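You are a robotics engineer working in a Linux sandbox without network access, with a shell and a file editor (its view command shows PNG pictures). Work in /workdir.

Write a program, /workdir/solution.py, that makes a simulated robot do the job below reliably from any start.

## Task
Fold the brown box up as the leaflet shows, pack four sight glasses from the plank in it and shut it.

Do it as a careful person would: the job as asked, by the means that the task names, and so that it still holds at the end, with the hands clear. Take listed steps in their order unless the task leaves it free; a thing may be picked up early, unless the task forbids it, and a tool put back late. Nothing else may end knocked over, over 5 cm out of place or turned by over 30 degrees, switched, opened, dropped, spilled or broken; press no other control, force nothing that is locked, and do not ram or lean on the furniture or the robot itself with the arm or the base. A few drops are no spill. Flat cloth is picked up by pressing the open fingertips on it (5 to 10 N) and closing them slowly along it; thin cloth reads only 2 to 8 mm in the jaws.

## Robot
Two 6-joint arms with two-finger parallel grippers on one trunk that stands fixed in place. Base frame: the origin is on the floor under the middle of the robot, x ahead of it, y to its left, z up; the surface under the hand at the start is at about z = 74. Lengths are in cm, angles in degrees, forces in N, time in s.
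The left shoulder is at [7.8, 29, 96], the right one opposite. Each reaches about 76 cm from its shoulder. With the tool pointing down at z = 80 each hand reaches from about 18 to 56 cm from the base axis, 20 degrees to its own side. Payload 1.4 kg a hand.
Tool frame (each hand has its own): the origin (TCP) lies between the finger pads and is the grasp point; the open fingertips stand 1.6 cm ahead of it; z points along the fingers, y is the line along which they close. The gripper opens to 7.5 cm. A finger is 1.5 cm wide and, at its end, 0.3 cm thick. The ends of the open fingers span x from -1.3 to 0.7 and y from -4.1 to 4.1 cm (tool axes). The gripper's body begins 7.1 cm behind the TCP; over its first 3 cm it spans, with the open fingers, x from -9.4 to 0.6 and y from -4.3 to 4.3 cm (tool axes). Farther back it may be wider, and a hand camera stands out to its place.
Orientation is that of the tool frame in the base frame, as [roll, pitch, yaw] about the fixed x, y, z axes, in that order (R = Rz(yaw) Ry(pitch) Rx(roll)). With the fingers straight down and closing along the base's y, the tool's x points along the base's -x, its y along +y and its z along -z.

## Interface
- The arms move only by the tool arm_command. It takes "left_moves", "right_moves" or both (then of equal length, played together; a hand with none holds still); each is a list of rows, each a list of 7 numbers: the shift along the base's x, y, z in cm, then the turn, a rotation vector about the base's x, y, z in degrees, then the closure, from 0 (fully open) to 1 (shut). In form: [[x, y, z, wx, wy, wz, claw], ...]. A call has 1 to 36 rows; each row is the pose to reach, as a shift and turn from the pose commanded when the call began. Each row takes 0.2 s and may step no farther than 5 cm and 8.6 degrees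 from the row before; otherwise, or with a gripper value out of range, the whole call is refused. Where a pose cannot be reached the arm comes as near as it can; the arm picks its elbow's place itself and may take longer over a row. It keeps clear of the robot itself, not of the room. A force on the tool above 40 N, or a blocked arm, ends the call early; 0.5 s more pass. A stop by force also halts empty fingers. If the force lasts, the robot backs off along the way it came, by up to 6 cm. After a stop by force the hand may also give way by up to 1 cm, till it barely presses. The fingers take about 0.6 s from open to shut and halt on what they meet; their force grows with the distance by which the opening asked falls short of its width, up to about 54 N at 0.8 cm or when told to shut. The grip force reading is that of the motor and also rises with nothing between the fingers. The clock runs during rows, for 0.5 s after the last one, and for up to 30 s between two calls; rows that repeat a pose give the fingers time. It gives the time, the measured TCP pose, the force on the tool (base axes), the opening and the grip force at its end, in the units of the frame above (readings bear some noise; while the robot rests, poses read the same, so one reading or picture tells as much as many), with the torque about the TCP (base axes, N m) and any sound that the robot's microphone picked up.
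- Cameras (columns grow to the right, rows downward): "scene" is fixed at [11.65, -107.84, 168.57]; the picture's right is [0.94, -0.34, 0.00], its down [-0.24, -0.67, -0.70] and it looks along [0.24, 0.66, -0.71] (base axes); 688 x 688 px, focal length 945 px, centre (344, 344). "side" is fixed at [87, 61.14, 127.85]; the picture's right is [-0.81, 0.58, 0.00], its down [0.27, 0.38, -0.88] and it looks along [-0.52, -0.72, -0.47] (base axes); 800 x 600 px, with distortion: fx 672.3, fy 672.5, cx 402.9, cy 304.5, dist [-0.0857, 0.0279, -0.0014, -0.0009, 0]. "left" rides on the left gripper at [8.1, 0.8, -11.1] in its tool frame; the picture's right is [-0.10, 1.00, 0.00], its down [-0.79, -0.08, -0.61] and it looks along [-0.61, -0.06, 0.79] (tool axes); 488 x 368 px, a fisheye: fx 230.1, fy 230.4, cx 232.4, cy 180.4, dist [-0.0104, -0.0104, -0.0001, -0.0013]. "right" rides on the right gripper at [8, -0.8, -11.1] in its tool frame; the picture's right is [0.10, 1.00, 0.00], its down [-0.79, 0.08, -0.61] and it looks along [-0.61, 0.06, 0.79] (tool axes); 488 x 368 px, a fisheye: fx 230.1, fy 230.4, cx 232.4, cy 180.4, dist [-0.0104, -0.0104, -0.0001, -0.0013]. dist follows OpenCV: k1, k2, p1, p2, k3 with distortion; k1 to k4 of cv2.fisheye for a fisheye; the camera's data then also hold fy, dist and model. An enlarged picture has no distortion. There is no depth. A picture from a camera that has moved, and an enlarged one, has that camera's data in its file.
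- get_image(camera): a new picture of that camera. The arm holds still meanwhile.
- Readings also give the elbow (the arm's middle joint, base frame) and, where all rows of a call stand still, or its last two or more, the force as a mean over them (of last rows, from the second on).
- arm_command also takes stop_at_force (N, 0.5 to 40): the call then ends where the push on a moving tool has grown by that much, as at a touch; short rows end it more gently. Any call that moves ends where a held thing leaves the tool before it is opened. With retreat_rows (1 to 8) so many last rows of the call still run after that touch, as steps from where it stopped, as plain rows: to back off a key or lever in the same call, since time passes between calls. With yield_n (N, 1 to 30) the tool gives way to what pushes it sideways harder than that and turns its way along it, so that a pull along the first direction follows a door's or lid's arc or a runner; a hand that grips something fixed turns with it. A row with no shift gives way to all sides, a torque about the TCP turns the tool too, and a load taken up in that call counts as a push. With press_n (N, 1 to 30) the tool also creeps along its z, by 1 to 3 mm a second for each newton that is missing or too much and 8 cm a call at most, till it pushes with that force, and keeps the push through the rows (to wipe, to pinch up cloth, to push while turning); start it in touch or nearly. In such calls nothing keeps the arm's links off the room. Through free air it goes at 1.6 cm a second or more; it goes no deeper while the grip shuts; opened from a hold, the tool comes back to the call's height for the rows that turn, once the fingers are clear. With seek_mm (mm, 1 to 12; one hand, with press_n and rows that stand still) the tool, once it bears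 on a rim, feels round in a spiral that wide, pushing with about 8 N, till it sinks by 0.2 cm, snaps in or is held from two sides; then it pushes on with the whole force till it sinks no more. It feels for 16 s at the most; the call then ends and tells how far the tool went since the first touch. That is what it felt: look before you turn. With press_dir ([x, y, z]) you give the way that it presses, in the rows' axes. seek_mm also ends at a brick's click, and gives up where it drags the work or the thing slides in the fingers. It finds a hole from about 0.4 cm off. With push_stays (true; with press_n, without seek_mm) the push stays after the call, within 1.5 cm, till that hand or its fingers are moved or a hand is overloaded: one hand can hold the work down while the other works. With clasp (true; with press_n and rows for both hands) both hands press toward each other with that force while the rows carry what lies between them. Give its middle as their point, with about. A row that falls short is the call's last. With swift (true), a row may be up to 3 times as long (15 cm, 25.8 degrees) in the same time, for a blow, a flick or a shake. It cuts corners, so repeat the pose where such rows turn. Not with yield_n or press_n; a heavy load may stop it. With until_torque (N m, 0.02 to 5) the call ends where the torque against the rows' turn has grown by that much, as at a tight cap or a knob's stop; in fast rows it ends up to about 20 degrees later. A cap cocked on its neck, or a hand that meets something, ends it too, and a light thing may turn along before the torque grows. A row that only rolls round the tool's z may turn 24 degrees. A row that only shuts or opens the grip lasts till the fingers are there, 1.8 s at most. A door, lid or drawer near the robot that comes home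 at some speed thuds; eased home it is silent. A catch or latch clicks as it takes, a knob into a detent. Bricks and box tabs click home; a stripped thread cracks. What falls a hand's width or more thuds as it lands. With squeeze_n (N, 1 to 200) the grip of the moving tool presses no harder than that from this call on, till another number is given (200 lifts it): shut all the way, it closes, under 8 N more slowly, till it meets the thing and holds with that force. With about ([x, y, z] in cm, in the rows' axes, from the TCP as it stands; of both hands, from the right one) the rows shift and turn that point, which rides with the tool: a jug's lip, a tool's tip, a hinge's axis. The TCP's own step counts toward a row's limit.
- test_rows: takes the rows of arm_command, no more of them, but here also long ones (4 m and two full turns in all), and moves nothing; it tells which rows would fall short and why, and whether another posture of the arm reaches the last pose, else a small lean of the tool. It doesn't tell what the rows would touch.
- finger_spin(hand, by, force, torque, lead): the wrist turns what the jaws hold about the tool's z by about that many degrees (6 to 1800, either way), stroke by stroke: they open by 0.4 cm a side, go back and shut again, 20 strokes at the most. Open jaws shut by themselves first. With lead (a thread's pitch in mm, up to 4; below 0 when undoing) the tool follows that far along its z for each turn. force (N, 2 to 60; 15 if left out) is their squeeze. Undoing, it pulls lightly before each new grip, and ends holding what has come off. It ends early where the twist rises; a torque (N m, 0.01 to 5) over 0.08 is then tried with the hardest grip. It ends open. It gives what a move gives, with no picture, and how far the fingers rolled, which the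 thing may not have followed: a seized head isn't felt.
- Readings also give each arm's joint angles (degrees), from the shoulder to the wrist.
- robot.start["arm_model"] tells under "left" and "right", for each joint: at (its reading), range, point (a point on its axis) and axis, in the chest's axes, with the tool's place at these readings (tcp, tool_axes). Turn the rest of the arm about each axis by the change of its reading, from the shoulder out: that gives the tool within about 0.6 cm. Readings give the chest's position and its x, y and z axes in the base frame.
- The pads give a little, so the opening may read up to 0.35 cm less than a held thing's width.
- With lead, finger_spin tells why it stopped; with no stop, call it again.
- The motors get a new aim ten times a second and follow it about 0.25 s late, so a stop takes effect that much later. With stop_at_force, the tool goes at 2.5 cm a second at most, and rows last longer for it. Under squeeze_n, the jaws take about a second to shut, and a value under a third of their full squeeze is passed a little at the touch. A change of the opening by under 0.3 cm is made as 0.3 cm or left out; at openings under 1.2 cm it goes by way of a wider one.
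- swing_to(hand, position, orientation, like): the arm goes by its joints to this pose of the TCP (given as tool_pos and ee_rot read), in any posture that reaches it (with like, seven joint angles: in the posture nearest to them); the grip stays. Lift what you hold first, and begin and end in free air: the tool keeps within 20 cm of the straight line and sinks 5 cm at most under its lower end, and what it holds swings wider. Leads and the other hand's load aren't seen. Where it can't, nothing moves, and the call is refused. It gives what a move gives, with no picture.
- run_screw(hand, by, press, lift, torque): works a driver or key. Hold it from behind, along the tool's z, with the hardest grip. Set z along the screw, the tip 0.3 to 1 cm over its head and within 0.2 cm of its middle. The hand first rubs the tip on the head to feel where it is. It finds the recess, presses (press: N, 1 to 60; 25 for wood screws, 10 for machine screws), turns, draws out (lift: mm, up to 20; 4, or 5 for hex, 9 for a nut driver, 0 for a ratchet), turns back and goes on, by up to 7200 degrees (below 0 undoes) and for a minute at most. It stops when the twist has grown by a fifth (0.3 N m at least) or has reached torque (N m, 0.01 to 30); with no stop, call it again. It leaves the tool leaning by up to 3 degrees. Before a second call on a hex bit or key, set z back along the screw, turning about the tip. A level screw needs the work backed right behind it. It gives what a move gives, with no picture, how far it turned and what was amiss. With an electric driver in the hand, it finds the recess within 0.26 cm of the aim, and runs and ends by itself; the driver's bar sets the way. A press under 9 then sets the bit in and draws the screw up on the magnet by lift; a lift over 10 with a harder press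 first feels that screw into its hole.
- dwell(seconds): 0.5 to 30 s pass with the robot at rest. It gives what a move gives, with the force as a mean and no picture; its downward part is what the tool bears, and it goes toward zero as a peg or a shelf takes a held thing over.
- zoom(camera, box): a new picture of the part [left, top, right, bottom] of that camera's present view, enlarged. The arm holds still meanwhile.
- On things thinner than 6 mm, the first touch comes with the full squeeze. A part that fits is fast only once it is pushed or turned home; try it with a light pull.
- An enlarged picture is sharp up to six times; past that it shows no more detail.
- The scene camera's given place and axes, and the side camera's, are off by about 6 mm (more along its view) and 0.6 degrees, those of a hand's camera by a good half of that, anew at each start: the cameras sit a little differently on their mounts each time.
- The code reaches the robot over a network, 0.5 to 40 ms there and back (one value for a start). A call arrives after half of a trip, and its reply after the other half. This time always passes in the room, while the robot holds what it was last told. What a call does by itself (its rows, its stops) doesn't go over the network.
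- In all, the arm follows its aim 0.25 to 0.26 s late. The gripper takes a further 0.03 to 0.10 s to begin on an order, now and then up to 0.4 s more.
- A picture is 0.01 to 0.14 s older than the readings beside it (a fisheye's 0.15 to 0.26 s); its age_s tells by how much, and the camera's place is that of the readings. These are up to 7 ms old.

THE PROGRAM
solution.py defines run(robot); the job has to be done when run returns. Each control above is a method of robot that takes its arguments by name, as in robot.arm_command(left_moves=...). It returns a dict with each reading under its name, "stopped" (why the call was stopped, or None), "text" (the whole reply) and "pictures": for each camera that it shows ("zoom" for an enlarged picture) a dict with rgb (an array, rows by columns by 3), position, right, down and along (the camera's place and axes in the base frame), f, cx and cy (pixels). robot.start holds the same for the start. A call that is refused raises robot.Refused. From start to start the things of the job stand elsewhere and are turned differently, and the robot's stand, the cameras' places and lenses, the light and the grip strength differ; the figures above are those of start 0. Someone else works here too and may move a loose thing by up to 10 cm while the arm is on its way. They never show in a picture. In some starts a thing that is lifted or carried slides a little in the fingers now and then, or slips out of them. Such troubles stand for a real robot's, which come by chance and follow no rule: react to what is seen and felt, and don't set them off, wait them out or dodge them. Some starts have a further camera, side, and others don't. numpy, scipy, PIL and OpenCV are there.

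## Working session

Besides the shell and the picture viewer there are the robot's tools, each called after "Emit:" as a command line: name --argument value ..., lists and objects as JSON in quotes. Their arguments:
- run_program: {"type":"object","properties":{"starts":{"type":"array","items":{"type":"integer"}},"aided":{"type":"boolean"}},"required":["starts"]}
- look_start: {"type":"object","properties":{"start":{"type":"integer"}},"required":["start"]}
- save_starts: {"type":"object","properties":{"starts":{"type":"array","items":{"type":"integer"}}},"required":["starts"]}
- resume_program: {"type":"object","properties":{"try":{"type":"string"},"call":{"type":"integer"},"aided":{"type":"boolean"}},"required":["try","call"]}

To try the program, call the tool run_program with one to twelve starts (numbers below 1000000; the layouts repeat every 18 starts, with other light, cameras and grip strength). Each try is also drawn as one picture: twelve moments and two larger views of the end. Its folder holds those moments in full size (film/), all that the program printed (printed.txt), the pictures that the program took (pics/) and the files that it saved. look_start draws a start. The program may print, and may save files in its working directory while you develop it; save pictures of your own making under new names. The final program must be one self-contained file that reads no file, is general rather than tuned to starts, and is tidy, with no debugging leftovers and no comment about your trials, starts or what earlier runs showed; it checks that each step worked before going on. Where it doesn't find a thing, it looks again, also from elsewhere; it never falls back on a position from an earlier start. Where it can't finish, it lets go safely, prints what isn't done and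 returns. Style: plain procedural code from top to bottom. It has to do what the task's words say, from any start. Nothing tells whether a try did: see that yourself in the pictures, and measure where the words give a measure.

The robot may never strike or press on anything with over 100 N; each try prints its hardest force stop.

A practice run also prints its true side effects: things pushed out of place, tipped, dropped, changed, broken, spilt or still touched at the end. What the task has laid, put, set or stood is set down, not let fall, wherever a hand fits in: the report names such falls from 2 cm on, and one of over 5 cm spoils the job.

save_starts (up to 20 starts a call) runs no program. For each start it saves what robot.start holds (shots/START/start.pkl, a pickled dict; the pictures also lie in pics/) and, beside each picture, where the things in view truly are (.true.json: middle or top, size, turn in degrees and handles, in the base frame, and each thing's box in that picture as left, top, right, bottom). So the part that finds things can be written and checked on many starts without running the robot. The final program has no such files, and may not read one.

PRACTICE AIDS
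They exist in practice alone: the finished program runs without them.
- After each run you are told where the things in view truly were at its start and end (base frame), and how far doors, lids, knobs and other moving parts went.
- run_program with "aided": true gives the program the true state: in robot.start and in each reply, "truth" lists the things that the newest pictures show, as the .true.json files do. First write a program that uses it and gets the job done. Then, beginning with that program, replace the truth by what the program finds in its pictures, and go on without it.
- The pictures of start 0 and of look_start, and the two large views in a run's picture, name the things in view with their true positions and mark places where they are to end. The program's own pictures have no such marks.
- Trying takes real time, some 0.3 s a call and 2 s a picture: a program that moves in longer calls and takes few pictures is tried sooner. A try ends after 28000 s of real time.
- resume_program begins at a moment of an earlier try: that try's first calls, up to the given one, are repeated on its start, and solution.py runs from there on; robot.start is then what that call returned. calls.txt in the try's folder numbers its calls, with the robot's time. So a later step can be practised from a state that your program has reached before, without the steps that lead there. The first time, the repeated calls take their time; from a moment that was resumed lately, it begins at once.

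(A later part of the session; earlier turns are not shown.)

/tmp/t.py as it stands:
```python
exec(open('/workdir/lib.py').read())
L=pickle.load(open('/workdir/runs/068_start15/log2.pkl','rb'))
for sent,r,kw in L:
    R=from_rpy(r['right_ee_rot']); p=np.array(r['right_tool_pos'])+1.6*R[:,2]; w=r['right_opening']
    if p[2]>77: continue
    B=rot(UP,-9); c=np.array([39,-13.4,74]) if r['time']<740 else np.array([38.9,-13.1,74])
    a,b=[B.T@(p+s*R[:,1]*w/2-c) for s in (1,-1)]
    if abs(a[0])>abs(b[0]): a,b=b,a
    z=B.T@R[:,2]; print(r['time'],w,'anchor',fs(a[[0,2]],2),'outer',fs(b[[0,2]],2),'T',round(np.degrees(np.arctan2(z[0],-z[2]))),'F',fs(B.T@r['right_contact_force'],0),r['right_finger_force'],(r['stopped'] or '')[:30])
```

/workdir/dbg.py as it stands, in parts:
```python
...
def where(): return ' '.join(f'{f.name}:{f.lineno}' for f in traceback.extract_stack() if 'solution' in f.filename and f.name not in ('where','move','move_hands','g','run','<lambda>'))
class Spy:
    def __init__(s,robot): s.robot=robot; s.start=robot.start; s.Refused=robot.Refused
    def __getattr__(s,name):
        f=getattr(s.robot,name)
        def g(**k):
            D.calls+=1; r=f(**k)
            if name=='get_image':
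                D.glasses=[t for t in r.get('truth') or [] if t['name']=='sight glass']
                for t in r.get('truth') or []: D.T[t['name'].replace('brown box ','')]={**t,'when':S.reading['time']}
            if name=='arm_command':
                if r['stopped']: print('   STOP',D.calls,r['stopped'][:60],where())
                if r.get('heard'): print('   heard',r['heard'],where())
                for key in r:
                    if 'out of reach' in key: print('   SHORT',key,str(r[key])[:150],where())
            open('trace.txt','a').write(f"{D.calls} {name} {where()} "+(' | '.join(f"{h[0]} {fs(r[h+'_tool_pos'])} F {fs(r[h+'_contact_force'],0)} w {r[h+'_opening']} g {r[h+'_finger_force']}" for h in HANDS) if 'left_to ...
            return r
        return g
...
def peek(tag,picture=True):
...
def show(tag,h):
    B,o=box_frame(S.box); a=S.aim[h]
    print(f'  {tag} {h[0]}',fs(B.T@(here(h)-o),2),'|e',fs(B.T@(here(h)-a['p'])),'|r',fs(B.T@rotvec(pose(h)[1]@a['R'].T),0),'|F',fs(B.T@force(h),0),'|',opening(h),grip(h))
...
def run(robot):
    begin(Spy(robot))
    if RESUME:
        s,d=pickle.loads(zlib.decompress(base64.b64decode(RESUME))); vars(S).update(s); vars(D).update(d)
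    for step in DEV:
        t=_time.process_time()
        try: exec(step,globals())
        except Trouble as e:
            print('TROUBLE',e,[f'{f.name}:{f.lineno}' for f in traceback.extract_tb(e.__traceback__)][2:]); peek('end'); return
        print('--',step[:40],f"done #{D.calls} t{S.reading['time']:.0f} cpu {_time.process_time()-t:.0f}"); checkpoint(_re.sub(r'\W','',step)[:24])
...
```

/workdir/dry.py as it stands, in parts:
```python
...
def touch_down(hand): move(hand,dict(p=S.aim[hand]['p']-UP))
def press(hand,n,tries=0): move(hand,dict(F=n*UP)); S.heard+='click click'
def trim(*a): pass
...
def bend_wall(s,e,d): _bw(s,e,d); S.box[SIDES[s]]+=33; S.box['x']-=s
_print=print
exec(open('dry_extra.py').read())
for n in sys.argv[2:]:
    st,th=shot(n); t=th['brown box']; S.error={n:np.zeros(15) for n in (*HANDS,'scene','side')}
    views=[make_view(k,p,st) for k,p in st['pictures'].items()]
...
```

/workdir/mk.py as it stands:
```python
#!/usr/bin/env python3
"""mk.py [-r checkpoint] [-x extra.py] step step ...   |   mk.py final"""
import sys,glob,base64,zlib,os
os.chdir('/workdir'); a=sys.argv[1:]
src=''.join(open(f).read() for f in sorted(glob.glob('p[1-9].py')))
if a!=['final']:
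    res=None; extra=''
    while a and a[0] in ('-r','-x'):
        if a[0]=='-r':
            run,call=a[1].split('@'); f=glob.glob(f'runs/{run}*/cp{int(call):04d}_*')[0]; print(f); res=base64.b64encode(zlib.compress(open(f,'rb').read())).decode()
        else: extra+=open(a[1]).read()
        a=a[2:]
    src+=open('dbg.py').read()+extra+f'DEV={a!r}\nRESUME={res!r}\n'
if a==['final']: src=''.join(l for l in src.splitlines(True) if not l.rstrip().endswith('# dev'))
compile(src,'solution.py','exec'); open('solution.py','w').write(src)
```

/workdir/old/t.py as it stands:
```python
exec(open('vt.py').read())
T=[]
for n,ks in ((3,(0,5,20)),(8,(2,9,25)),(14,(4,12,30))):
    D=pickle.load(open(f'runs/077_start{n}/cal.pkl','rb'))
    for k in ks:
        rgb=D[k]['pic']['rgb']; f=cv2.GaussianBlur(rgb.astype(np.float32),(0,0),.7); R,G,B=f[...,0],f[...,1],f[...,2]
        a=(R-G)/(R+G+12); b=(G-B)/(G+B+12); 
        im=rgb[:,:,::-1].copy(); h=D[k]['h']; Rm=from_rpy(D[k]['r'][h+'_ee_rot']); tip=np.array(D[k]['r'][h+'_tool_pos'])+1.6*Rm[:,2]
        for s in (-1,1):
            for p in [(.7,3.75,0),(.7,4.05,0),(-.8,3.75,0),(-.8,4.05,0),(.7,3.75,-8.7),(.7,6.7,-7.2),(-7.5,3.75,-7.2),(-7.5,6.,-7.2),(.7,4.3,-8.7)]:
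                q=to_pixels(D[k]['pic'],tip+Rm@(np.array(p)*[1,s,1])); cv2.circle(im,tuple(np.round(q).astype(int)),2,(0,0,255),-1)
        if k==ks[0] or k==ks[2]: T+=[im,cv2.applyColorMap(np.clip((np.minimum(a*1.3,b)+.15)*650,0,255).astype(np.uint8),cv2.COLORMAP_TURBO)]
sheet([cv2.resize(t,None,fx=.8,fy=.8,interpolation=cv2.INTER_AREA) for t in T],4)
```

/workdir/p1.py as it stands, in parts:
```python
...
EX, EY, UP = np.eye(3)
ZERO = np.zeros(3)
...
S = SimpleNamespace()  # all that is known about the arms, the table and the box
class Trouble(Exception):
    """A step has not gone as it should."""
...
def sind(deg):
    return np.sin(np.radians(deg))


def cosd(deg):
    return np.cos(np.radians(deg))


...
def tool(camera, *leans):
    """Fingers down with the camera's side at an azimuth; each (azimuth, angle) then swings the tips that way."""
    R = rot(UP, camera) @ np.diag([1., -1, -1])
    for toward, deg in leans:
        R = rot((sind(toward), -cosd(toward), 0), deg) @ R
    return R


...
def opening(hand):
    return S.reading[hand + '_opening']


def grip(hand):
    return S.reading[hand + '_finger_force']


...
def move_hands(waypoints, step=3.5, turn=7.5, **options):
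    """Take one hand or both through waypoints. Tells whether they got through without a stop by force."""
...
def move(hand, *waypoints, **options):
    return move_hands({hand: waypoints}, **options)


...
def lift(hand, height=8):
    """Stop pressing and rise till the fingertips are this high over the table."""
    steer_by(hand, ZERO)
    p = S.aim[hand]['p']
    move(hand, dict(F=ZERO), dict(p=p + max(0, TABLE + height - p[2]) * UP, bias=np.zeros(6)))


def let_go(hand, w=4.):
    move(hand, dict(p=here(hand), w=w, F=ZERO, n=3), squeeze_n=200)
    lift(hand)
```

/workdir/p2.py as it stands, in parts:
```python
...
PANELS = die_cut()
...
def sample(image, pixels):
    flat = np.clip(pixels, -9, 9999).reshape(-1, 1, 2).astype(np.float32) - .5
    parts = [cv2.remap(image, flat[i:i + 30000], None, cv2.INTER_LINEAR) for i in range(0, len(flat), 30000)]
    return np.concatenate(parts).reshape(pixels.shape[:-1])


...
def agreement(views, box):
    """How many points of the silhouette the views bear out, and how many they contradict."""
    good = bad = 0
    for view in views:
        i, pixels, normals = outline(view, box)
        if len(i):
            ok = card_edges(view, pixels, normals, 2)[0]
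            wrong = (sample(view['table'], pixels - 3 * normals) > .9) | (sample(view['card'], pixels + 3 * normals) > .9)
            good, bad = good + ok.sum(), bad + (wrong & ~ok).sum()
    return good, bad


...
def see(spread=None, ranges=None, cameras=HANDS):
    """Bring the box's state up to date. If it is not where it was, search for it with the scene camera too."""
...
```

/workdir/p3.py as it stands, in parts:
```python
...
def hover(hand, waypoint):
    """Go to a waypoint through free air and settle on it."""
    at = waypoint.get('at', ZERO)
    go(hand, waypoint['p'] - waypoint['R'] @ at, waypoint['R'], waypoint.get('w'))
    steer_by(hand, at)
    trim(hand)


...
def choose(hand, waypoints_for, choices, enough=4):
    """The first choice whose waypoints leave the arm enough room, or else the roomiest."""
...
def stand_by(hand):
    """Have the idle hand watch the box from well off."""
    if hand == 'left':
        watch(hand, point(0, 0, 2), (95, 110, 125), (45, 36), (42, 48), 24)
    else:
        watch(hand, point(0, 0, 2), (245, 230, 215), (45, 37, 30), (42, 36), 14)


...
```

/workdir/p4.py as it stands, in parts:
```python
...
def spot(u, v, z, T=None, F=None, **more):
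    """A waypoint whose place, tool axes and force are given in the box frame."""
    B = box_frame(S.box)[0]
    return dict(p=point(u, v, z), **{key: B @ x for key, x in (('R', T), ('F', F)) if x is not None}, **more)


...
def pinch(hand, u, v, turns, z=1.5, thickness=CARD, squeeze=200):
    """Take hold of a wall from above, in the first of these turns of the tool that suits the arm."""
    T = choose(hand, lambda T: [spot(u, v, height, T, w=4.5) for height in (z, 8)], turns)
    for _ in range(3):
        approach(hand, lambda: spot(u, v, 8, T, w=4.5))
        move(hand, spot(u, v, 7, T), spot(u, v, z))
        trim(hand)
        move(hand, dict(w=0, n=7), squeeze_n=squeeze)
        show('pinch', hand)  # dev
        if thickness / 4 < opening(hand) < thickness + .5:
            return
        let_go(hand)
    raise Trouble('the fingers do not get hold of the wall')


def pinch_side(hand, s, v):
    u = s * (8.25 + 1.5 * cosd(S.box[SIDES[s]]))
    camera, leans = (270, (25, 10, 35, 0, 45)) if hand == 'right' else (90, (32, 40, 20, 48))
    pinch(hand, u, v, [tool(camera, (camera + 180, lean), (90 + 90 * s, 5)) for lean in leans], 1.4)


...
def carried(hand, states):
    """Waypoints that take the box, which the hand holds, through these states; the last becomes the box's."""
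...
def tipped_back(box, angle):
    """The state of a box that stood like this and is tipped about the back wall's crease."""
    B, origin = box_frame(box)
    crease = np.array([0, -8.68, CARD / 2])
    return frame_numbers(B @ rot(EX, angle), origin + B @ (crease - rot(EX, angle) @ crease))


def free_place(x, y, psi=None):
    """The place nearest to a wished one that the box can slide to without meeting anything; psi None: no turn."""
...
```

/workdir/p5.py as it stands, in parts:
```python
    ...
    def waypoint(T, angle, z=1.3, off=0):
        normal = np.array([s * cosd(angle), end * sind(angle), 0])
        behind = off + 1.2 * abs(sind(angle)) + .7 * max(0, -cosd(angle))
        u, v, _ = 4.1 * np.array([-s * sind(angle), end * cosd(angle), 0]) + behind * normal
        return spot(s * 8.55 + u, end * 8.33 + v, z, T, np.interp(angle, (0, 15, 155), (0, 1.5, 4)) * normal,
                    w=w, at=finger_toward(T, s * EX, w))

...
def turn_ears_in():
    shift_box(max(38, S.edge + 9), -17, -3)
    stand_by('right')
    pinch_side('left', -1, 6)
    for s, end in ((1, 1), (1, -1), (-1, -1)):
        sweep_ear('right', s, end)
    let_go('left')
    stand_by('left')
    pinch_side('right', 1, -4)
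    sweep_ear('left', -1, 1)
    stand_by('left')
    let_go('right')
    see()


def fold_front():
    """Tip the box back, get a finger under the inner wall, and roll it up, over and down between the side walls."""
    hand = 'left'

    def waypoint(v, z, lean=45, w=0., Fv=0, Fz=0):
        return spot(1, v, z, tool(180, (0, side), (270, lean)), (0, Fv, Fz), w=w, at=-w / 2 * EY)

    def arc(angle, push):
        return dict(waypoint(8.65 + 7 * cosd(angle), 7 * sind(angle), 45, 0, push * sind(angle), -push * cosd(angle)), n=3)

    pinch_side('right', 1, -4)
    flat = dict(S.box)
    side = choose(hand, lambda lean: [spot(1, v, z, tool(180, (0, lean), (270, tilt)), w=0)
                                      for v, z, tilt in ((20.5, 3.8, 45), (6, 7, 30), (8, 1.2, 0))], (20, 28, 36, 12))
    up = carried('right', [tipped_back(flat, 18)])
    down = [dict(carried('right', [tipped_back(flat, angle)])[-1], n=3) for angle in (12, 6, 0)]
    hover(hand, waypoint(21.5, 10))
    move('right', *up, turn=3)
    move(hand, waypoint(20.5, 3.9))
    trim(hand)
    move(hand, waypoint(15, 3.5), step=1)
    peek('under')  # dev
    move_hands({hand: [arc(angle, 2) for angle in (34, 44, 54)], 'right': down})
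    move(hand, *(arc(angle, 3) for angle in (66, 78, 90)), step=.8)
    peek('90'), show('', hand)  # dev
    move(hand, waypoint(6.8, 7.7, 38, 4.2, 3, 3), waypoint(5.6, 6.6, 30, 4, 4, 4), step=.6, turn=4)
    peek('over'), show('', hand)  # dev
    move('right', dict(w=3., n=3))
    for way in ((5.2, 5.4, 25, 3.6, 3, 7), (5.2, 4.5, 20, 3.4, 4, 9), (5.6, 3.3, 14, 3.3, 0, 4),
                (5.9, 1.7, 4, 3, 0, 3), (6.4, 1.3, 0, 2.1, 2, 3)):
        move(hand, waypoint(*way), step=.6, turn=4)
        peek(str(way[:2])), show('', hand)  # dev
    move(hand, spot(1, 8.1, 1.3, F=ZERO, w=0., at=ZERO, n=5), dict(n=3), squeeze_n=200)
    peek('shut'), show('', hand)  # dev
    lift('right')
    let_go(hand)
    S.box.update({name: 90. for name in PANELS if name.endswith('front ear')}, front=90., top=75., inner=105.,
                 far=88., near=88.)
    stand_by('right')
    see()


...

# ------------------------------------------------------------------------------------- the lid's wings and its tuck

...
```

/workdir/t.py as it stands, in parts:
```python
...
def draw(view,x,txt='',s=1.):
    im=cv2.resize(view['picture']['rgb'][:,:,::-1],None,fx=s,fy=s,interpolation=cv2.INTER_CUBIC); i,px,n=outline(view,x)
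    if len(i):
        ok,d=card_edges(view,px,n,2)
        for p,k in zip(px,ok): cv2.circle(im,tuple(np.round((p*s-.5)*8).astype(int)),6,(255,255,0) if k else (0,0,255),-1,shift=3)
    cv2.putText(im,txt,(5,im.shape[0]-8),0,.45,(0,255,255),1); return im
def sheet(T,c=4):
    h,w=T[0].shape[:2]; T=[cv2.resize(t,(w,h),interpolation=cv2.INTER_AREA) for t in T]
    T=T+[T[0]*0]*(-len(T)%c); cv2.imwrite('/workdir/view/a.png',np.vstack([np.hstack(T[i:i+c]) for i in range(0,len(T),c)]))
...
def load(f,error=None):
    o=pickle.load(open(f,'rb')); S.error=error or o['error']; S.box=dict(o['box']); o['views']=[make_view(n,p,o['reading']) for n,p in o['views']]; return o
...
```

View /workdir/view/a.png

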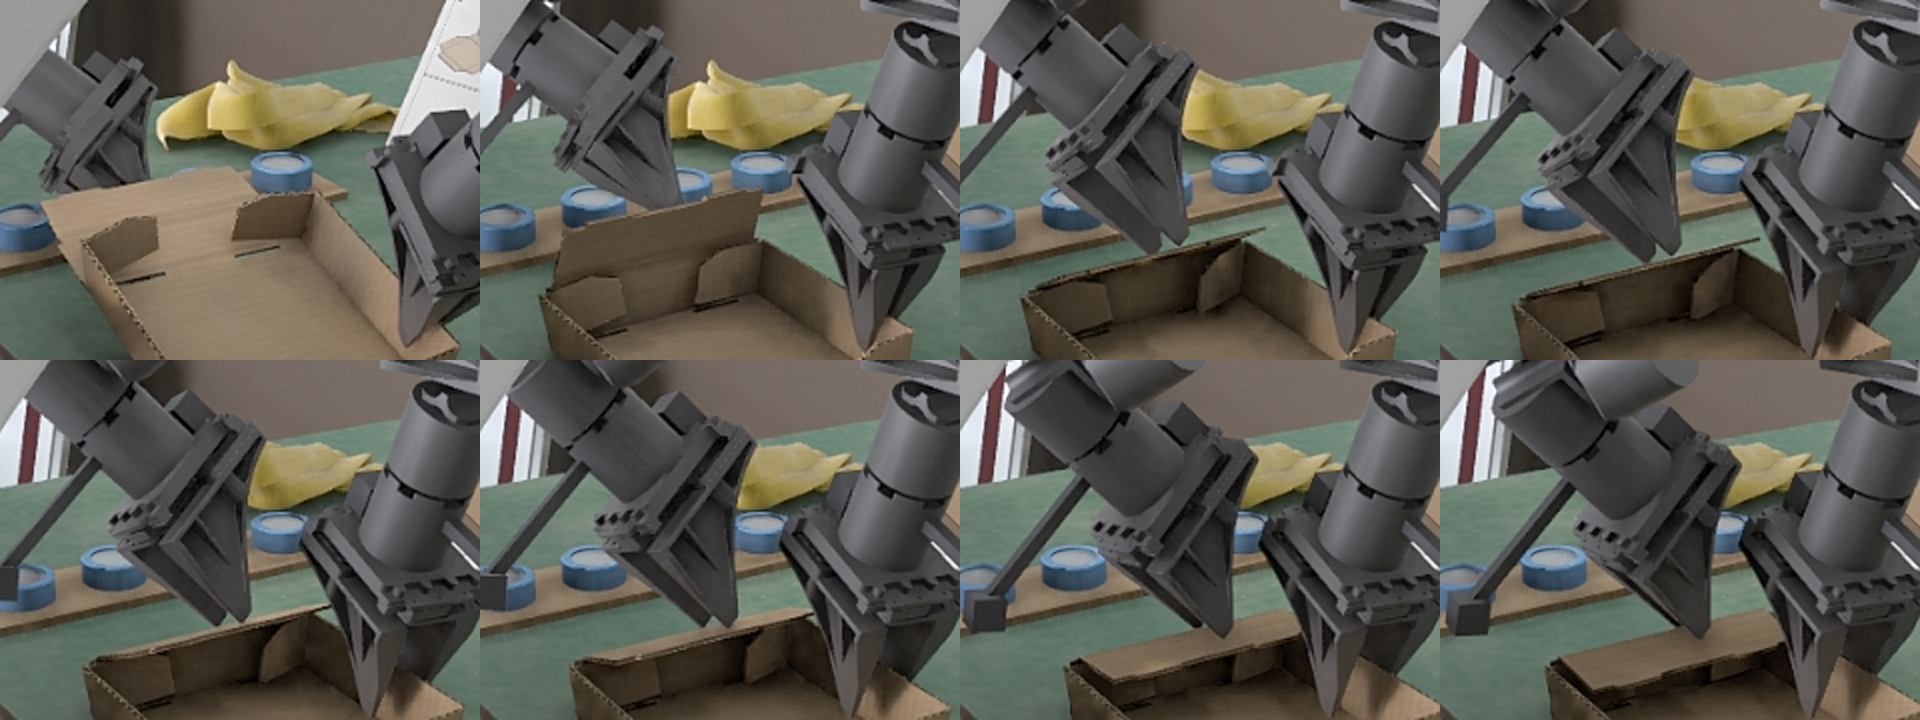

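```bash
cd /workdir && python3 - <<'E'
s=open('p5.py').read()
a=s.index("    move(hand, waypoint(6.8, 7.7, 38"); b=s.index("    S.box.update({name: 90. for name in PANELS if name.endswith('front ear')}")
s=s[:a]+"""    move(hand, waypoint(6.9, 7.6, 38, 4.4, 3, 2), waypoint(5.5, 6.5, 30, 5.2, 2, 3), step=.6, turn=4)
    peek('over'), show('', hand)  # dev
    for way in ((5, 4.9, 22, 5.1, 1, 5), (5, 3.5, 12, 4.3, 1, 5), (5.6, 2.2, 3, 3.4, 1, 4), (6.4, 1.5, 0, 2.4, 1, 3)):
        move(hand, waypoint(*way), step=.6, turn=4)
        peek(str(way[:2])), show('', hand)  # dev
    move(hand, spot(1, 8.3, 1.4, F=ZERO, w=0., at=ZERO, n=5), dict(n=3), squeeze_n=200)
    peek('shut'), show('', hand)  # dev
    let_go('right')
    let_go(hand)
"""+s[b:]
s=s.replace("""    pinch_side('right', 1, -4)
    flat = dict(S.box)""","""    pinch_side('right', 1, -4, 91)
    flat = dict(S.box)""")
open('p5.py','w').write(s)
s=open('p4.py').read()
s=s.replace("def pinch_side(hand, s, v):","def pinch_side(hand, s, v, angle=85):").replace("(90 + 90 * s, 5)) for lean in leans], 1.4)","(90 + 90 * s, 90 - angle)) for lean in leans], 1.4)")
open('p4.py','w').write(s)
E
./mk.py -r 082_start15@594 "fold_front()" "click_tabs()"; grep -n "^59[0-9]\|^63[0-9]" runs/082_start15/calls.txt | head -20; tail -3 runs/082_start15/calls.txt; tail -2 runs/082_start15/trace.txt; wc -l runs/081_start15/calls.txt
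```

```text
runs/082_start15/cp0594_turn_ears_in.pkl
590:590 627.5 s arm_command
591:591 628.6 s arm_command
592:592 629.6 s dwell
593:593 629.7 s get_image
594:594 629.7 s get_image
595:595 631.2 s arm_command
596:596 631.9 s arm_command
597:597 632.6 s arm_command
598:598 633.3 s arm_command
599:599 634.4 s dwell
630:630 666.1 s arm_command
631:631 666.1 s get_image
632:632 668.3 s arm_command
633:633 668.3 s get_image
634:634 669.5 s arm_command
635:635 670.6 s arm_command
636:636 671.8 s arm_command
637:637 677.2 s arm_command
638:638 678.2 s dwell
639:639 678.2 s get_image
683 732.6 s dwell
684 732.6 s get_image
685 734.5 s get_image
684 get_image click_tabs:1247 pinch_front:983 pinch:965 approach:955 see:1604 see:654 look:1599 look:515 
685 get_image peek:1585 
537 runs/081_start15/calls.txt
```

```bash
cd /workdir && python3 - <<'E'
s=open('dbg.py').read()
s=s.replace("class Spy:","""_print=print
def print(*a,**k):
    with open('log.txt','a') as f: _print(*a,**k,file=f)
class Spy:""")
s=s.replace("print('TROUBLE',e,","_print('TROUBLE',e); print('TROUBLE',e,")
open('dbg.py','w').write(s)
E
cat > l.sh <<'E'
#!/bin/bash
# l.sh RUN [grep pattern]
cd /workdir; for d in runs/$1*; do echo "## $d"; grep -v "== see approach" $d/log.txt | grep -E "${2:-.}" | cut -c1-${3:-170}; done
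E
chmod +x l.sh; ./mk.py -r 082_start15@594 "fold_front()" "click_tabs()"
```

```text
runs/082_start15/cp0594_turn_ears_in.pkl
```

Emit:
resume_program --try "082_start15" --call 594 --aided true

```text
start 15: the program ran to its end; ended at 680 s after 47 calls; force stops 0; side effects: sg box front is still touched; sg box inner is still touched; picture: runs/083_start15/film.png
truly, at the start (base frame, cm): brown box middle [43.7, -16.9, 74.1], turned -174.0 degrees; sight glass middle [48.5, 8.7, 75.8], turned 80.0 degrees; brown box inside top [43.7, -17.1, 74.3], turned -174.0 degrees; sight glass middle [32.5, 8.7, 75.8], turned 0.0 degrees; sight glass middle [56.5, 8.7, 75.8], turned 120.0 degrees; sight glass middle [40.5, 8.7, 75.8], turned 40.0 degrees; plank middle [44.5, 8.7, 74.4], turned -90.0 degrees; brown box right side middle [33.4, -18.0, 74.1], turned to 0.0 degrees (shut 90.0, open 0.0); brown box right front ear middle [32.3, -7.0, 74.1], turned to -0.0 degrees (shut 90.0, open 0.0); brown box inner wall middle [42.1, -1.3, 74.1], turned to 0.0 degrees (shut 90.0, open 0.0); brown box wall top middle [42.3, -3.7, 74.1], turned to -0.0 degrees (shut 90.0, open 0.0); brown box front wall middle [42.6, -6.2, 74.1], turned to -0.0 degrees (shut 90.0, open 0.0); brown box right back ear middle [34.5, -28.7, 74.1], turned to 0.0 degrees (shut 90.0, open 0.0); brown box back wall middle [44.8, -27.7, 74.1], turned to -0.0 degrees (shut 90.0, open 0.0); brown box left front ear middle [52.8, -4.9, 74.1], turned to -0.0 degrees (shut 90.0, open 0.0); duster middle [64.8, 21.9, 76.0], its own corners [[53.0, 22.4, 74.1], [65.1, 27.8, 74.1], [76.0, 13.9, 76.5], [72.8, 23.3, 75.8]], 21% lying open
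truly, at the end (base frame, cm): brown box middle [36.8, -15.5, 78.2], turned 179.0 degrees; sight glass middle [48.5, 8.7, 75.8], turned 80.0 degrees; brown box inside top [36.8, -15.7, 78.3], turned 179.0 degrees; sight glass middle [32.5, 8.7, 75.8], turned 0.0 degrees; sight glass middle [56.5, 8.7, 75.8], turned 120.0 degrees; sight glass middle [40.5, 8.7, 75.8], turned 40.0 degrees; brown box inner wall middle [36.9, -9.2, 83.4], turned to 78.9 degrees (shut 90.0, open 0.0); brown box wall top middle [36.9, -7.2, 84.4], turned to 47.0 degrees (shut 90.0, open 0.0); brown box front wall middle [36.9, -7.0, 82.0], turned to 78.5 degrees (shut 90.0, open 0.0); brown box left front ear middle [42.4, -7.8, 81.9], turned to 88.5 degrees (shut 90.0, open 0.0); brown box right front ear middle [31.4, -7.6, 82.0], turned to 88.5 degrees (shut 90.0, open 0.0); brown box left side middle [45.0, -16.0, 80.2], turned to 88.1 degrees (shut 90.0, open 0.0); brown box right side middle [28.6, -15.8, 80.4], turned to 88.1 degrees (shut 90.0, open 0.0); brown box left back ear middle [42.5, -24.6, 78.6], turned to 79.9 degrees (shut 90.0, open 0.0); brown box right back ear middle [30.8, -24.4, 78.7], turned to 81.6 degrees (shut 90.0, open 0.0); brown box back wall middle [36.6, -26.2, 76.3], turned to 4.3 degrees (shut 90.0, open 0.0)
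truly, parts that move: brown box right side turns from 90 (shut) to 0 (open) degrees: 0 at the start, 0 to 90.6 on the way, 88.1 at the end; brown box right front ear turns from 90 (shut) to 0 (open) degrees: -0 at the start, -7.6 to 158.8 on the way, 88.5 at the end; brown box inner wall turns from 90 (shut) to 0 (open) degrees: 0 at the start, 0 to 110.8 on the way, 78.9 at the end; brown box wall top turns from 90 (shut) to 0 (open) degrees: -0 at the start, -0 to 97.9 on the way, 47 at the end; brown box front wall turns from 90 (shut) to 0 (open) degrees: -0 at the start, -0 to 91 on the way, 78.5 at the end; brown box right back ear turns from 90 (shut) to 0 (open) degrees: 0 at the start, -3 to 160.2 on the way, 81.6 at the end; brown box back wall turns from 90 (shut) to 0 (open) degrees: -0 at the start, -0.9 to 15.4 on the way, 4.3 at the end; brown box left front ear turns from 90 (shut) to 0 (open) degrees: -0 at the start, -0.1 to 162 on the way, 88.5 at the end
TROUBLE the box is not to be seen as it should be
```

```bash
cd /workdir && ./l.sh 083
```

```text
## runs/083_start15
  pinch r 8.31 -4.07 1.20 |e -0.2 -0.1 -0.2 |r -0 0 -0 |F -1 0 -1 | 0.22 49.9
== under #615 t650 box 37.2 -18.2 -2 tilt 16 F 90 bk 15
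== 90 #618 t655 box 36.8 -16.9 0 (e 0.12 -0.50 -1.5) Ffe 90 Nfe 91 fr 91 top 9 in 7 bk 1
   l 1.12 8.35 7.50 |e 0.1 -0.3 0.5 |r -1 -1 0 |F -1 5 3 | 0.0 36.9
== over #620 t657 box 36.8 -17.0 0 (e 0.12 -0.40 -1.5) Ffe 98 Nfe 98 top 44 in 15
   l 1.11 5.20 7.15 |e 0.1 -0.3 0.7 |r -1 -0 1 |F 0 5 4 | 5.26 0.2
== (5, 4.9) #622 t658 box 36.8 -17.0 0 (e 0.12 -0.40 -1.5) N 84 top 63 in 20
   l 1.17 4.62 5.49 |e 0.2 -0.4 0.6 |r -1 -1 1 |F -1 1 4 | 5.27 1.1
== (5, 3.5) #624 t660 box 36.8 -17.0 0 (e 0.12 -0.40 -1.5) N 89 Ffe 90 Nfe 95 top 88
   l 1.12 4.84 3.87 |e 0.1 -0.2 0.4 |r -1 -1 1 |F -1 3 3 | 4.34 0.1
== (5.6, 2.2) #626 t661 box 36.8 -17.0 0 (e 0.12 -0.40 -1.5) top 98 in 32
   l 1.18 5.60 2.74 |e 0.2 -0.0 0.5 |r -0 -1 0 |F -3 4 8 | 3.25 1.5
== (6.4, 1.5) #628 t661 box 36.8 -17.0 0 (e 0.12 -0.40 -1.5) in 54
   l 1.22 6.57 2.09 |e 0.2 0.2 0.6 |r 0 -1 1 |F -2 5 7 | 2.32 3.9
== shut #630 t664 box 36.8 -17.0 0 (e 0.12 -0.40 -1.5) Nfe 90 top 69 in 111
   l 1.28 8.47 2.11 |e 0.3 0.2 0.7 |r 1 -1 1 |F -0 3 6 | 0.88 27.0
TROUBLE the box is not to be seen as it should be ['fold_front:1237', 'see:1605', 'see:658']
== end #641 t678 box 36.8 -15.5 -1 tilt 11 fr 78 top 47 in 79 bk 4
```

```bash
cd /workdir && python3 - <<'E'
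s=open('p5.py').read()
a=s.index("def fold_front():"); b=s.index("# ------------------------------------------------------------------------------------- the lid's wings")
s=s[:a]+'''def fold_front():
    """Tip the box back, get a finger under the inner wall, and roll it up, over and down between the side walls."""
    hand, u = 'left', -4

    def waypoint(v, z, lean=45, w=0., Fv=0, Fz=0):
        return spot(u, v, z, tool(180, (0, 34), (270, lean)), (0, Fv, Fz), w=w, at=-w / 2 * EY)

    def arc(angle, push):
        return dict(waypoint(8.65 + 7 * cosd(angle), 7 * sind(angle), 45, 0, push * sind(angle), -push * cosd(angle)), n=3)

    pinch_side('right', 1, -4, 91)
    flat = dict(S.box)
    up = carried('right', [tipped_back(flat, 18)])
    down = [dict(carried('right', [tipped_back(flat, angle)])[-1], n=3) for angle in (12, 6, 0)]
    hover(hand, waypoint(21.5, 10))
    move('right', *up, turn=3)
    move(hand, waypoint(20.5, 3.9))
    trim(hand)
    move(hand, waypoint(15, 3.5), step=1)
    peek('under')  # dev
    move_hands({hand: [arc(angle, 2) for angle in (34, 44, 54)], 'right': down})
    move(hand, *(arc(angle, 3) for angle in (66, 78, 90)), step=.8)
    peek('90'), show('', hand)  # dev
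    move(hand, waypoint(6.9, 7.6, 38, 4.4, 3, 2), waypoint(5.5, 6.5, 30, 5.2, 2, 3), step=.6, turn=4)
    peek('over'), show('', hand)  # dev
    for way in ((5, 4.9, 22, 5.1, 1, 5), (5, 3.4, 12, 4.3, 1, 5), (5.5, 2.1, 3, 3.4, 1, 5), (6.3, 1.4, 0, 2.4, 1, 4)):
        move(hand, waypoint(*way), step=.6, turn=4)
        peek(str(way[:2])), show('', hand)  # dev
    move(hand, spot(u, 8.3, 1.4, F=ZERO, w=0., at=ZERO, n=5), dict(n=3), squeeze_n=200)
    peek('shut'), show('', hand)  # dev
    let_go('right')
    S.box.update({name: 90. for name in PANELS if name.endswith('front ear')}, front=90., top=75., inner=105.,
                 far=88., near=88.)


def click_tabs():
    """Press the front wall's ridge down while the left hand squeezes the inner wall's tabs into their slots."""
    S.heard = ''
    stand_by('right')
    move('left', *carried('left', [free_place(max(38, S.edge + 10), -14, -5)]), step=1.5, turn=4)
    trim('left')
    see()
    T = choose('right', lambda T: [spot(6.5, 7.9, z, T, w=0) for z in (4.3, 7)],
               [tool(270, (90, lean), (180, side)) for side, lean in product((10, 18), (2, 10, 18, 26))])
    hover('right', spot(6.5, 7.9, 7, T, w=0.))
    move('right', spot(6.5, 7.9, 5.4))
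    touch_down('right')
    press('right', 19)
    for squeeze in (15, 40, 40):
        move('left', dict(w=1.6, n=3))
        move('left', dict(w=0., n=6), squeeze_n=squeeze)
        peek(f'sq {squeeze}'), show('', 'right')  # dev
        if S.heard.count('click') >= 2 and squeeze > 15:
            break
    lift('right')
    stand_by('right')
    let_go('left')
    if S.heard.count('click') < 2:
        raise Trouble('the tabs of the inner wall have not clicked home')
    S.box.update(top=88., inner=92.)


'''+s[b:]
open('p5.py','w').write(s)
E
./mk.py -r 082_start15@594 "fold_front()" "click_tabs()" "crease_lid()"
```

```text
runs/082_start15/cp0594_turn_ears_in.pkl
```

Emit:
resume_program --try "082_start15" --call 594 --aided true

```text
start 15: the program ran to its end; ended at 819 s after 132 calls; force stops 0; side effects: sg box front is still touched; sg box inner is still touched; picture: runs/084_start15/film.png
truly, at the start (base frame, cm): brown box middle [43.7, -16.9, 74.1], turned -174.0 degrees; sight glass middle [48.5, 8.7, 75.8], turned 80.0 degrees; brown box inside top [43.7, -17.1, 74.3], turned -174.0 degrees; sight glass middle [32.5, 8.7, 75.8], turned 0.0 degrees; sight glass middle [56.5, 8.7, 75.8], turned 120.0 degrees; sight glass middle [40.5, 8.7, 75.8], turned 40.0 degrees; plank middle [44.5, 8.7, 74.4], turned -90.0 degrees; brown box right side middle [33.4, -18.0, 74.1], turned to 0.0 degrees (shut 90.0, open 0.0); brown box right front ear middle [32.3, -7.0, 74.1], turned to -0.0 degrees (shut 90.0, open 0.0); brown box inner wall middle [42.1, -1.3, 74.1], turned to 0.0 degrees (shut 90.0, open 0.0); brown box wall top middle [42.3, -3.7, 74.1], turned to -0.0 degrees (shut 90.0, open 0.0); brown box front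 wall middle [42.6, -6.2, 74.1], turned to -0.0 degrees (shut 90.0, open 0.0); brown box right back ear middle [34.5, -28.7, 74.1], turned to 0.0 degrees (shut 90.0, open 0.0); brown box back wall middle [44.8, -27.7, 74.1], turned to -0.0 degrees (shut 90.0, open 0.0); brown box left front ear middle [52.8, -4.9, 74.1], turned to -0.0 degrees (shut 90.0, open 0.0); duster middle [64.8, 21.9, 76.0], its own corners [[53.0, 22.4, 74.1], [65.1, 27.8, 74.1], [76.0, 13.9, 76.5], [72.8, 23.3, 75.8]], 21% lying open
truly, at the end (base frame, cm): brown box middle [49.2, -12.2, 78.3], turned 175.0 degrees; sight glass middle [48.5, 8.7, 75.8], turned 80.0 degrees; brown box inside top [49.2, -12.3, 78.5], turned 175.0 degrees; sight glass middle [32.5, 8.7, 75.8], turned 0.0 degrees; sight glass middle [56.5, 8.7, 75.8], turned 120.0 degrees; sight glass middle [40.5, 8.7, 75.8], turned 40.0 degrees; brown box inner wall middle [50.0, -4.1, 77.0], turned to 92.6 degrees (shut 90.0, open 0.0); brown box front wall middle [50.0, -3.5, 76.7], turned to 89.4 degrees (shut 90.0, open 0.0); brown box wall top middle [50.1, -2.9, 78.7], turned to 88.1 degrees (shut 90.0, open 0.0); brown box right front ear middle [44.6, -3.3, 76.8], turned to 89.5 degrees (shut 90.0, open 0.0); brown box left front ear middle [55.5, -4.3, 76.9], turned to 89.5 degrees (shut 90.0, open 0.0); brown box lid flap middle [46.5, -40.9, 89.6], turned to -3.3 degrees (shut 90.0, open 0.0); brown box right side middle [41.1, -10.6, 80.2], turned to 89.1 degrees (shut 90.0, open 0.0); brown box left side middle [57.4, -12.1, 80.3], turned to 89.0 degrees (shut 90.0, open 0.0); plank middle [44.5, 8.7, 74.4], turned -90.0 degrees; brown box right lid wing middle [38.8, -30.7, 87.6], turned to 58.0 degrees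 (shut 90.0, open 0.0)
truly, parts that move: brown box right side turns from 90 (shut) to 0 (open) degrees: 0 at the start, 0 to 90.1 on the way, 89.1 at the end; brown box right front ear turns from 90 (shut) to 0 (open) degrees: -0 at the start, -0 to 98.4 on the way, 89.5 at the end; brown box inner wall turns from 90 (shut) to 0 (open) degrees: 0 at the start, 0 to 109.9 on the way, 92.6 at the end; brown box wall top turns from 90 (shut) to 0 (open) degrees: -0 at the start, -0 to 97.7 on the way, 88.1 at the end; brown box front wall turns from 90 (shut) to 0 (open) degrees: -0 at the start, -0 to 90.8 on the way, 89.4 at the end; brown box right back ear turns from 90 (shut) to 0 (open) degrees: 0 at the start, 0 to 82 on the way, 81.5 at the end; brown box back wall turns from 90 (shut) to 0 (open) degrees: -0 at the start, -1.1 to 11.5 on the way, 0 at the end; brown box left front ear turns from 90 (shut) to 0 (open) degrees: -0 at the start, -0 to 94.4 on the way, 89.5 at the end
TROUBLE the box is not to be seen as it should be
```

```bash
cd /workdir && ./l.sh 084
```

```text
## runs/084_start15
  pinch r 8.37 -4.02 1.30 |e -0.1 -0.0 -0.1 |r 0 -0 0 |F 1 0 -0 | 0.25 20.1
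== under #617 t658 box 37.3 -18.1 -1 tilt 16 F 91 bk 12
== 90 #620 t662 box 37.3 -17.4 1 (e -0.43 -0.01 -2.5) Ffe 90 Nfe 91 fr 91 top 4 in 3 bk 0
   l -4.01 8.31 7.55 |e -0.0 -0.3 0.6 |r -1 -0 -0 |F 0 3 2 | 0.0 36.6
== over #622 t664 box 37.2 -17.5 1 (e -0.33 0.09 -2.5) Ffe 94 Nfe 97 top 42 in 13
   l -3.82 5.04 7.35 |e 0.2 -0.5 0.9 |r -2 -0 1 |F -1 3 4 | 5.24 0.8
== (5, 4.9) #624 t666 box 37.2 -17.5 1 (e -0.33 0.09 -2.5) N 82 Ffe 92 top 59 in 21
   l -3.80 4.41 5.75 |e 0.2 -0.6 0.8 |r -3 -0 1 |F 1 2 4 | 5.26 0.8
== (5, 3.4) #626 t667 box 37.2 -17.5 1 (e -0.33 0.09 -2.5) N 89 Nfe 93 top 90
   l -3.92 4.41 3.85 |e 0.1 -0.6 0.5 |r -2 -0 1 |F -1 1 2 | 4.32 0.8
== (5.5, 2.1) #628 t668 box 37.2 -17.5 1 (e -0.33 0.09 -2.5) Nfe 90 top 98 in 36
   l -3.89 5.02 2.52 |e 0.1 -0.5 0.4 |r -2 -0 0 |F -0 2 5 | 3.41 1.2
   STOP 629 stopped in row 1 (left hand): the held thing left the tool;  fold_front:1226
== (6.3, 1.4) #631 t671 box 37.2 -17.5 1 (e -0.33 0.09 -2.5) in 60
   l -3.91 6.07 1.79 |e 0.1 -0.2 0.4 |r -1 -1 0 |F 1 1 7 | 2.26 3.4
== shut #633 t673 box 37.2 -17.6 1 (e -0.33 0.19 -2.5) top 70 in 110
   l -3.60 8.01 1.79 |e 0.4 -0.3 0.4 |r -1 -1 1 |F 1 -5 6 | 0.86 52.8
-- fold_front() done #635 t675 cpu 1
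== see click_tabs:1241 #643 t686 box 38.1 -14.3 -4 tilt 1
   heard click, click click_tabs:1249
== sq 15 #658 t707 box 37.8 -13.9 -7 (e 0.01 -0.33 2.2) top 89 in 92
   r 6.42 7.78 4.33 |e -0.0 -0.2 -0.2 |r -1 0 -0 |F -2 -1 17 | 0.0 38.2
== sq 40 #661 t710 box 37.7 -13.8 -7 (e 0.11 -0.43 2.2)
   r 6.41 7.75 4.32 |e -0.0 -0.2 -0.3 |r -1 0 -0 |F -2 -0 16 | 0.0 38.3
-- click_tabs() done #666 t725 cpu 6
  pinch l 0.04 8.48 1.46 |e 0.0 0.1 -0.1 |r 1 -0 0 |F 2 -2 0 | 0.86 53.0
far wing 11.5 [ 48.  -6.   0. -38.  34.] [-1.  0.  0.]
== see crease_flap:1334 #684 t747 box 44.0 -11.3 -38 tilt 34
  far wing r 10.08 -25.43 -0.49 |e 0.1 -0.1 -0.0 |r -0 -0 -0 |F -1 0 1 | 0.23 27.9
== rolled #693 t765 box 43.8 -11.5 -37 tilt 34 Fw 118
near wing 6.9 [ 51.  -2.   0. -12.  29.] [-0.9  0.4 -0. ]
== see crease_flap:1334 #703 t781 box 49.8 -9.2 -11 tilt 29
  near wing r -10.20 -25.26 -0.70 |e -0.2 0.1 -0.1 |r 0 1 0 |F -1 1 -0 | 0.22 53.1
== rolled #714 t800 box 49.9 -9.3 -11 tilt 28 tk -16 Nw 116
tuck 13.9 [50. -5.  0. -5. 24.] [-0.8  0.6 -0. ]
TROUBLE the box is not to be seen as it should be ['crease_lid:1354', 'crease_flap:1334', 'see:1601', 'see:658']
== end #726 t817 box 49.2 -12.2 -5 tilt 24 tk -3 Nw 58
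```

```bash
cd /workdir && ls runs/084_start15 | grep look | tr '\n' ' ' && cat > x1.py <<'E'
exec(open('/workdir/t.py').read())
T=[]
for f in sys.argv[1:]:
    o=load(f); print(f,o['where'][-60:],{k:round(float(v),1) for k,v in S.box.items() if v},o['true'])
    for v in o['views']:
        print(v['name'],agreement([v],S.box)); T.append(draw(v,S.box,v['name']+' '+f[-8:],1.3))
sheet(T,3)
E
python3 x1.py runs/084_start15/look0703.pkl runs/084_start15/look0724.pkl
```

```text
look0601.pkl look0643.pkl look0671.pkl look0684.pkl look0703.pkl look0724.pkl look0725.pkl runs/084_start15/look0703.pkl crease_lid:1354 crease_flap:1334 see:1601 see:651 look:1597 {'x': 49.4, 'y': -9.6, 'z': 4.6, 'psi': -11.7, 'pitch': 29.0, 'front': 90.0, 'top': 88.0, 'inner': 92.0, 'back': -1.4, 'lid': -0.9, 'far': 88.0, 'far front ear': 90.0, 'far back ear': 83.0, 'far wing': 56.0, 'near': 88.0, 'near front ear': 90.0, 'near back ear': 83.0} {'x': 49.8, 'y': -9.2, 'psi': -11.0, 'tilt': 29, 'far': 89.1, 'near': 89.1, 'far front ear': 89.5, 'near front ear': 89.5, 'near back ear': 81.5, 'front': 89.4, 'top': 88.4, 'inner': 92.3, 'tuck': 0.0, 'near wing': 0.3}
left (np.int64(88), np.int64(30))
right (np.int64(332), np.int64(114))
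scene (np.int64(165), np.int64(85))
runs/084_start15/look0724.pkl crease_lid:1354 crease_flap:1334 see:1601 see:651 look:1597 {'x': 49.0, 'y': -12.6, 'z': 3.9, 'psi': -5.3, 'pitch': 24.2, 'roll': 0.0, 'front': 90.0, 'top': 88.0, 'inner': 92.0, 'back': -1.4, 'lid': -1.7, 'far': 88.0, 'far front ear': 90.0, 'far back ear': 83.0, 'far wing': 56.0, 'near': 88.0, 'near front ear': 90.0, 'near back ear': 83.0, 'near wing': 56.0} {'x': 49.2, 'y': -12.2, 'psi': -5.0, 'tilt': 24, 'far': 89.0, 'near': 89.1, 'far front ear': 89.5, 'near front ear': 89.5, 'front': 89.4, 'top': 88.1, 'inner': 92.6, 'tuck': -3.3, 'near wing': 58.0}
left (np.int64(142), np.int64(44))
right (np.int64(394), np.int64(101))
scene (np.int64(170), np.int64(0))
```

View /workdir/view/a.png

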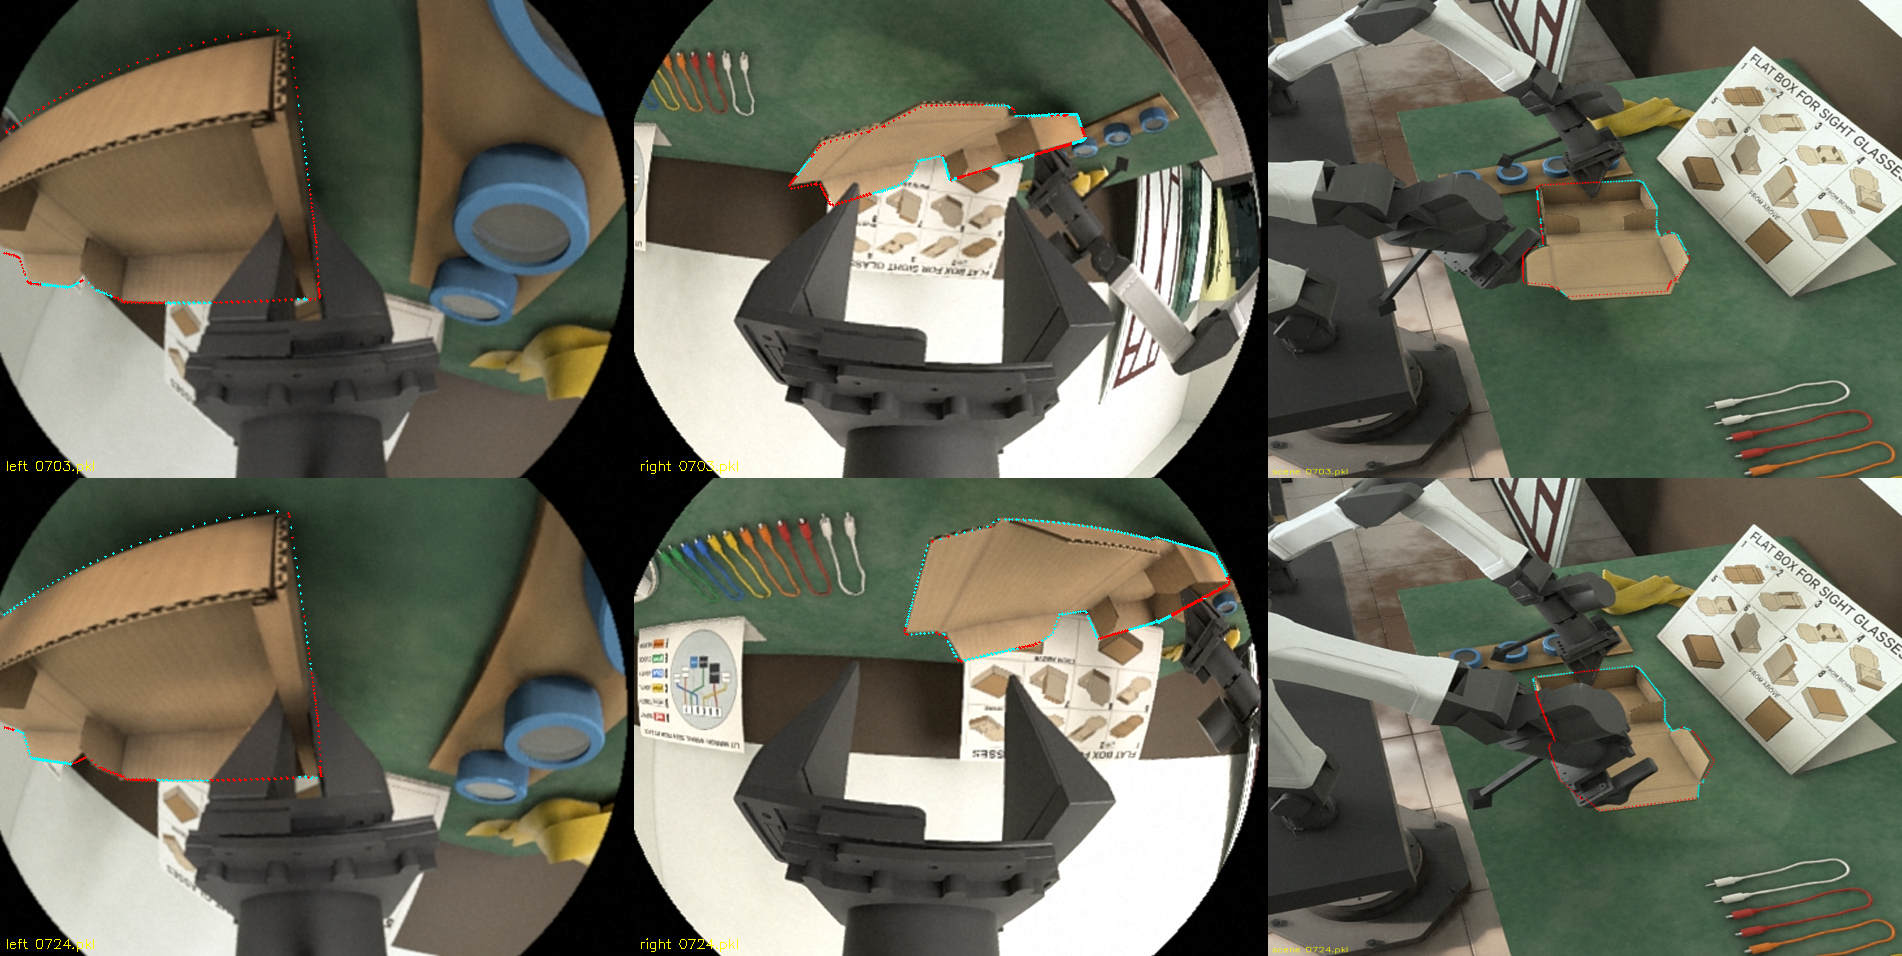

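```bash
cd /workdir && python3 - <<'E'
s=open('p2.py').read()
old=s[s.index("            wrong = (sample(view['table'], pixels - 3"):s.index("            good, bad = good + ok.sum()")]
s=s.replace(old,"""            probes = pixels + normals * np.array([-3, 3, 8, 14, 22])[:, None, None]
            table = sample(view['table'], probes) > .9
            wrong = table[0] | (sample(view['card'], probes[1]) > .9) & table[2:].any(0)
""")
open('p2.py','w').write(s)
s=open('p4.py').read()
s=s.replace("""        move(hand, dict(w=0, n=7), squeeze_n=squeeze)
        show('pinch', hand)  # dev""","""        move(hand, dict(w=0, n=7), squeeze_n=squeeze)
        if grip(hand) < min(30, .6 * squeeze):
            move(hand, dict(w=opening(hand) + 1.2, n=3), dict(w=0, n=5))
        show('pinch', hand)  # dev""")
open('p4.py','w').write(s)
E
python3 x1.py runs/084_start15/look0724.pkl | tail -3; ./mk.py -r 084_start15@666 "crease_lid()" "flatten_wing(-1)" "flatten_wing(1)" "bend_back_wall()"
```

```text
left (np.int64(142), np.int64(1))
right (np.int64(394), np.int64(23))
scene (np.int64(170), np.int64(0))
runs/084_start15/cp0666_click_tabs.pkl
```

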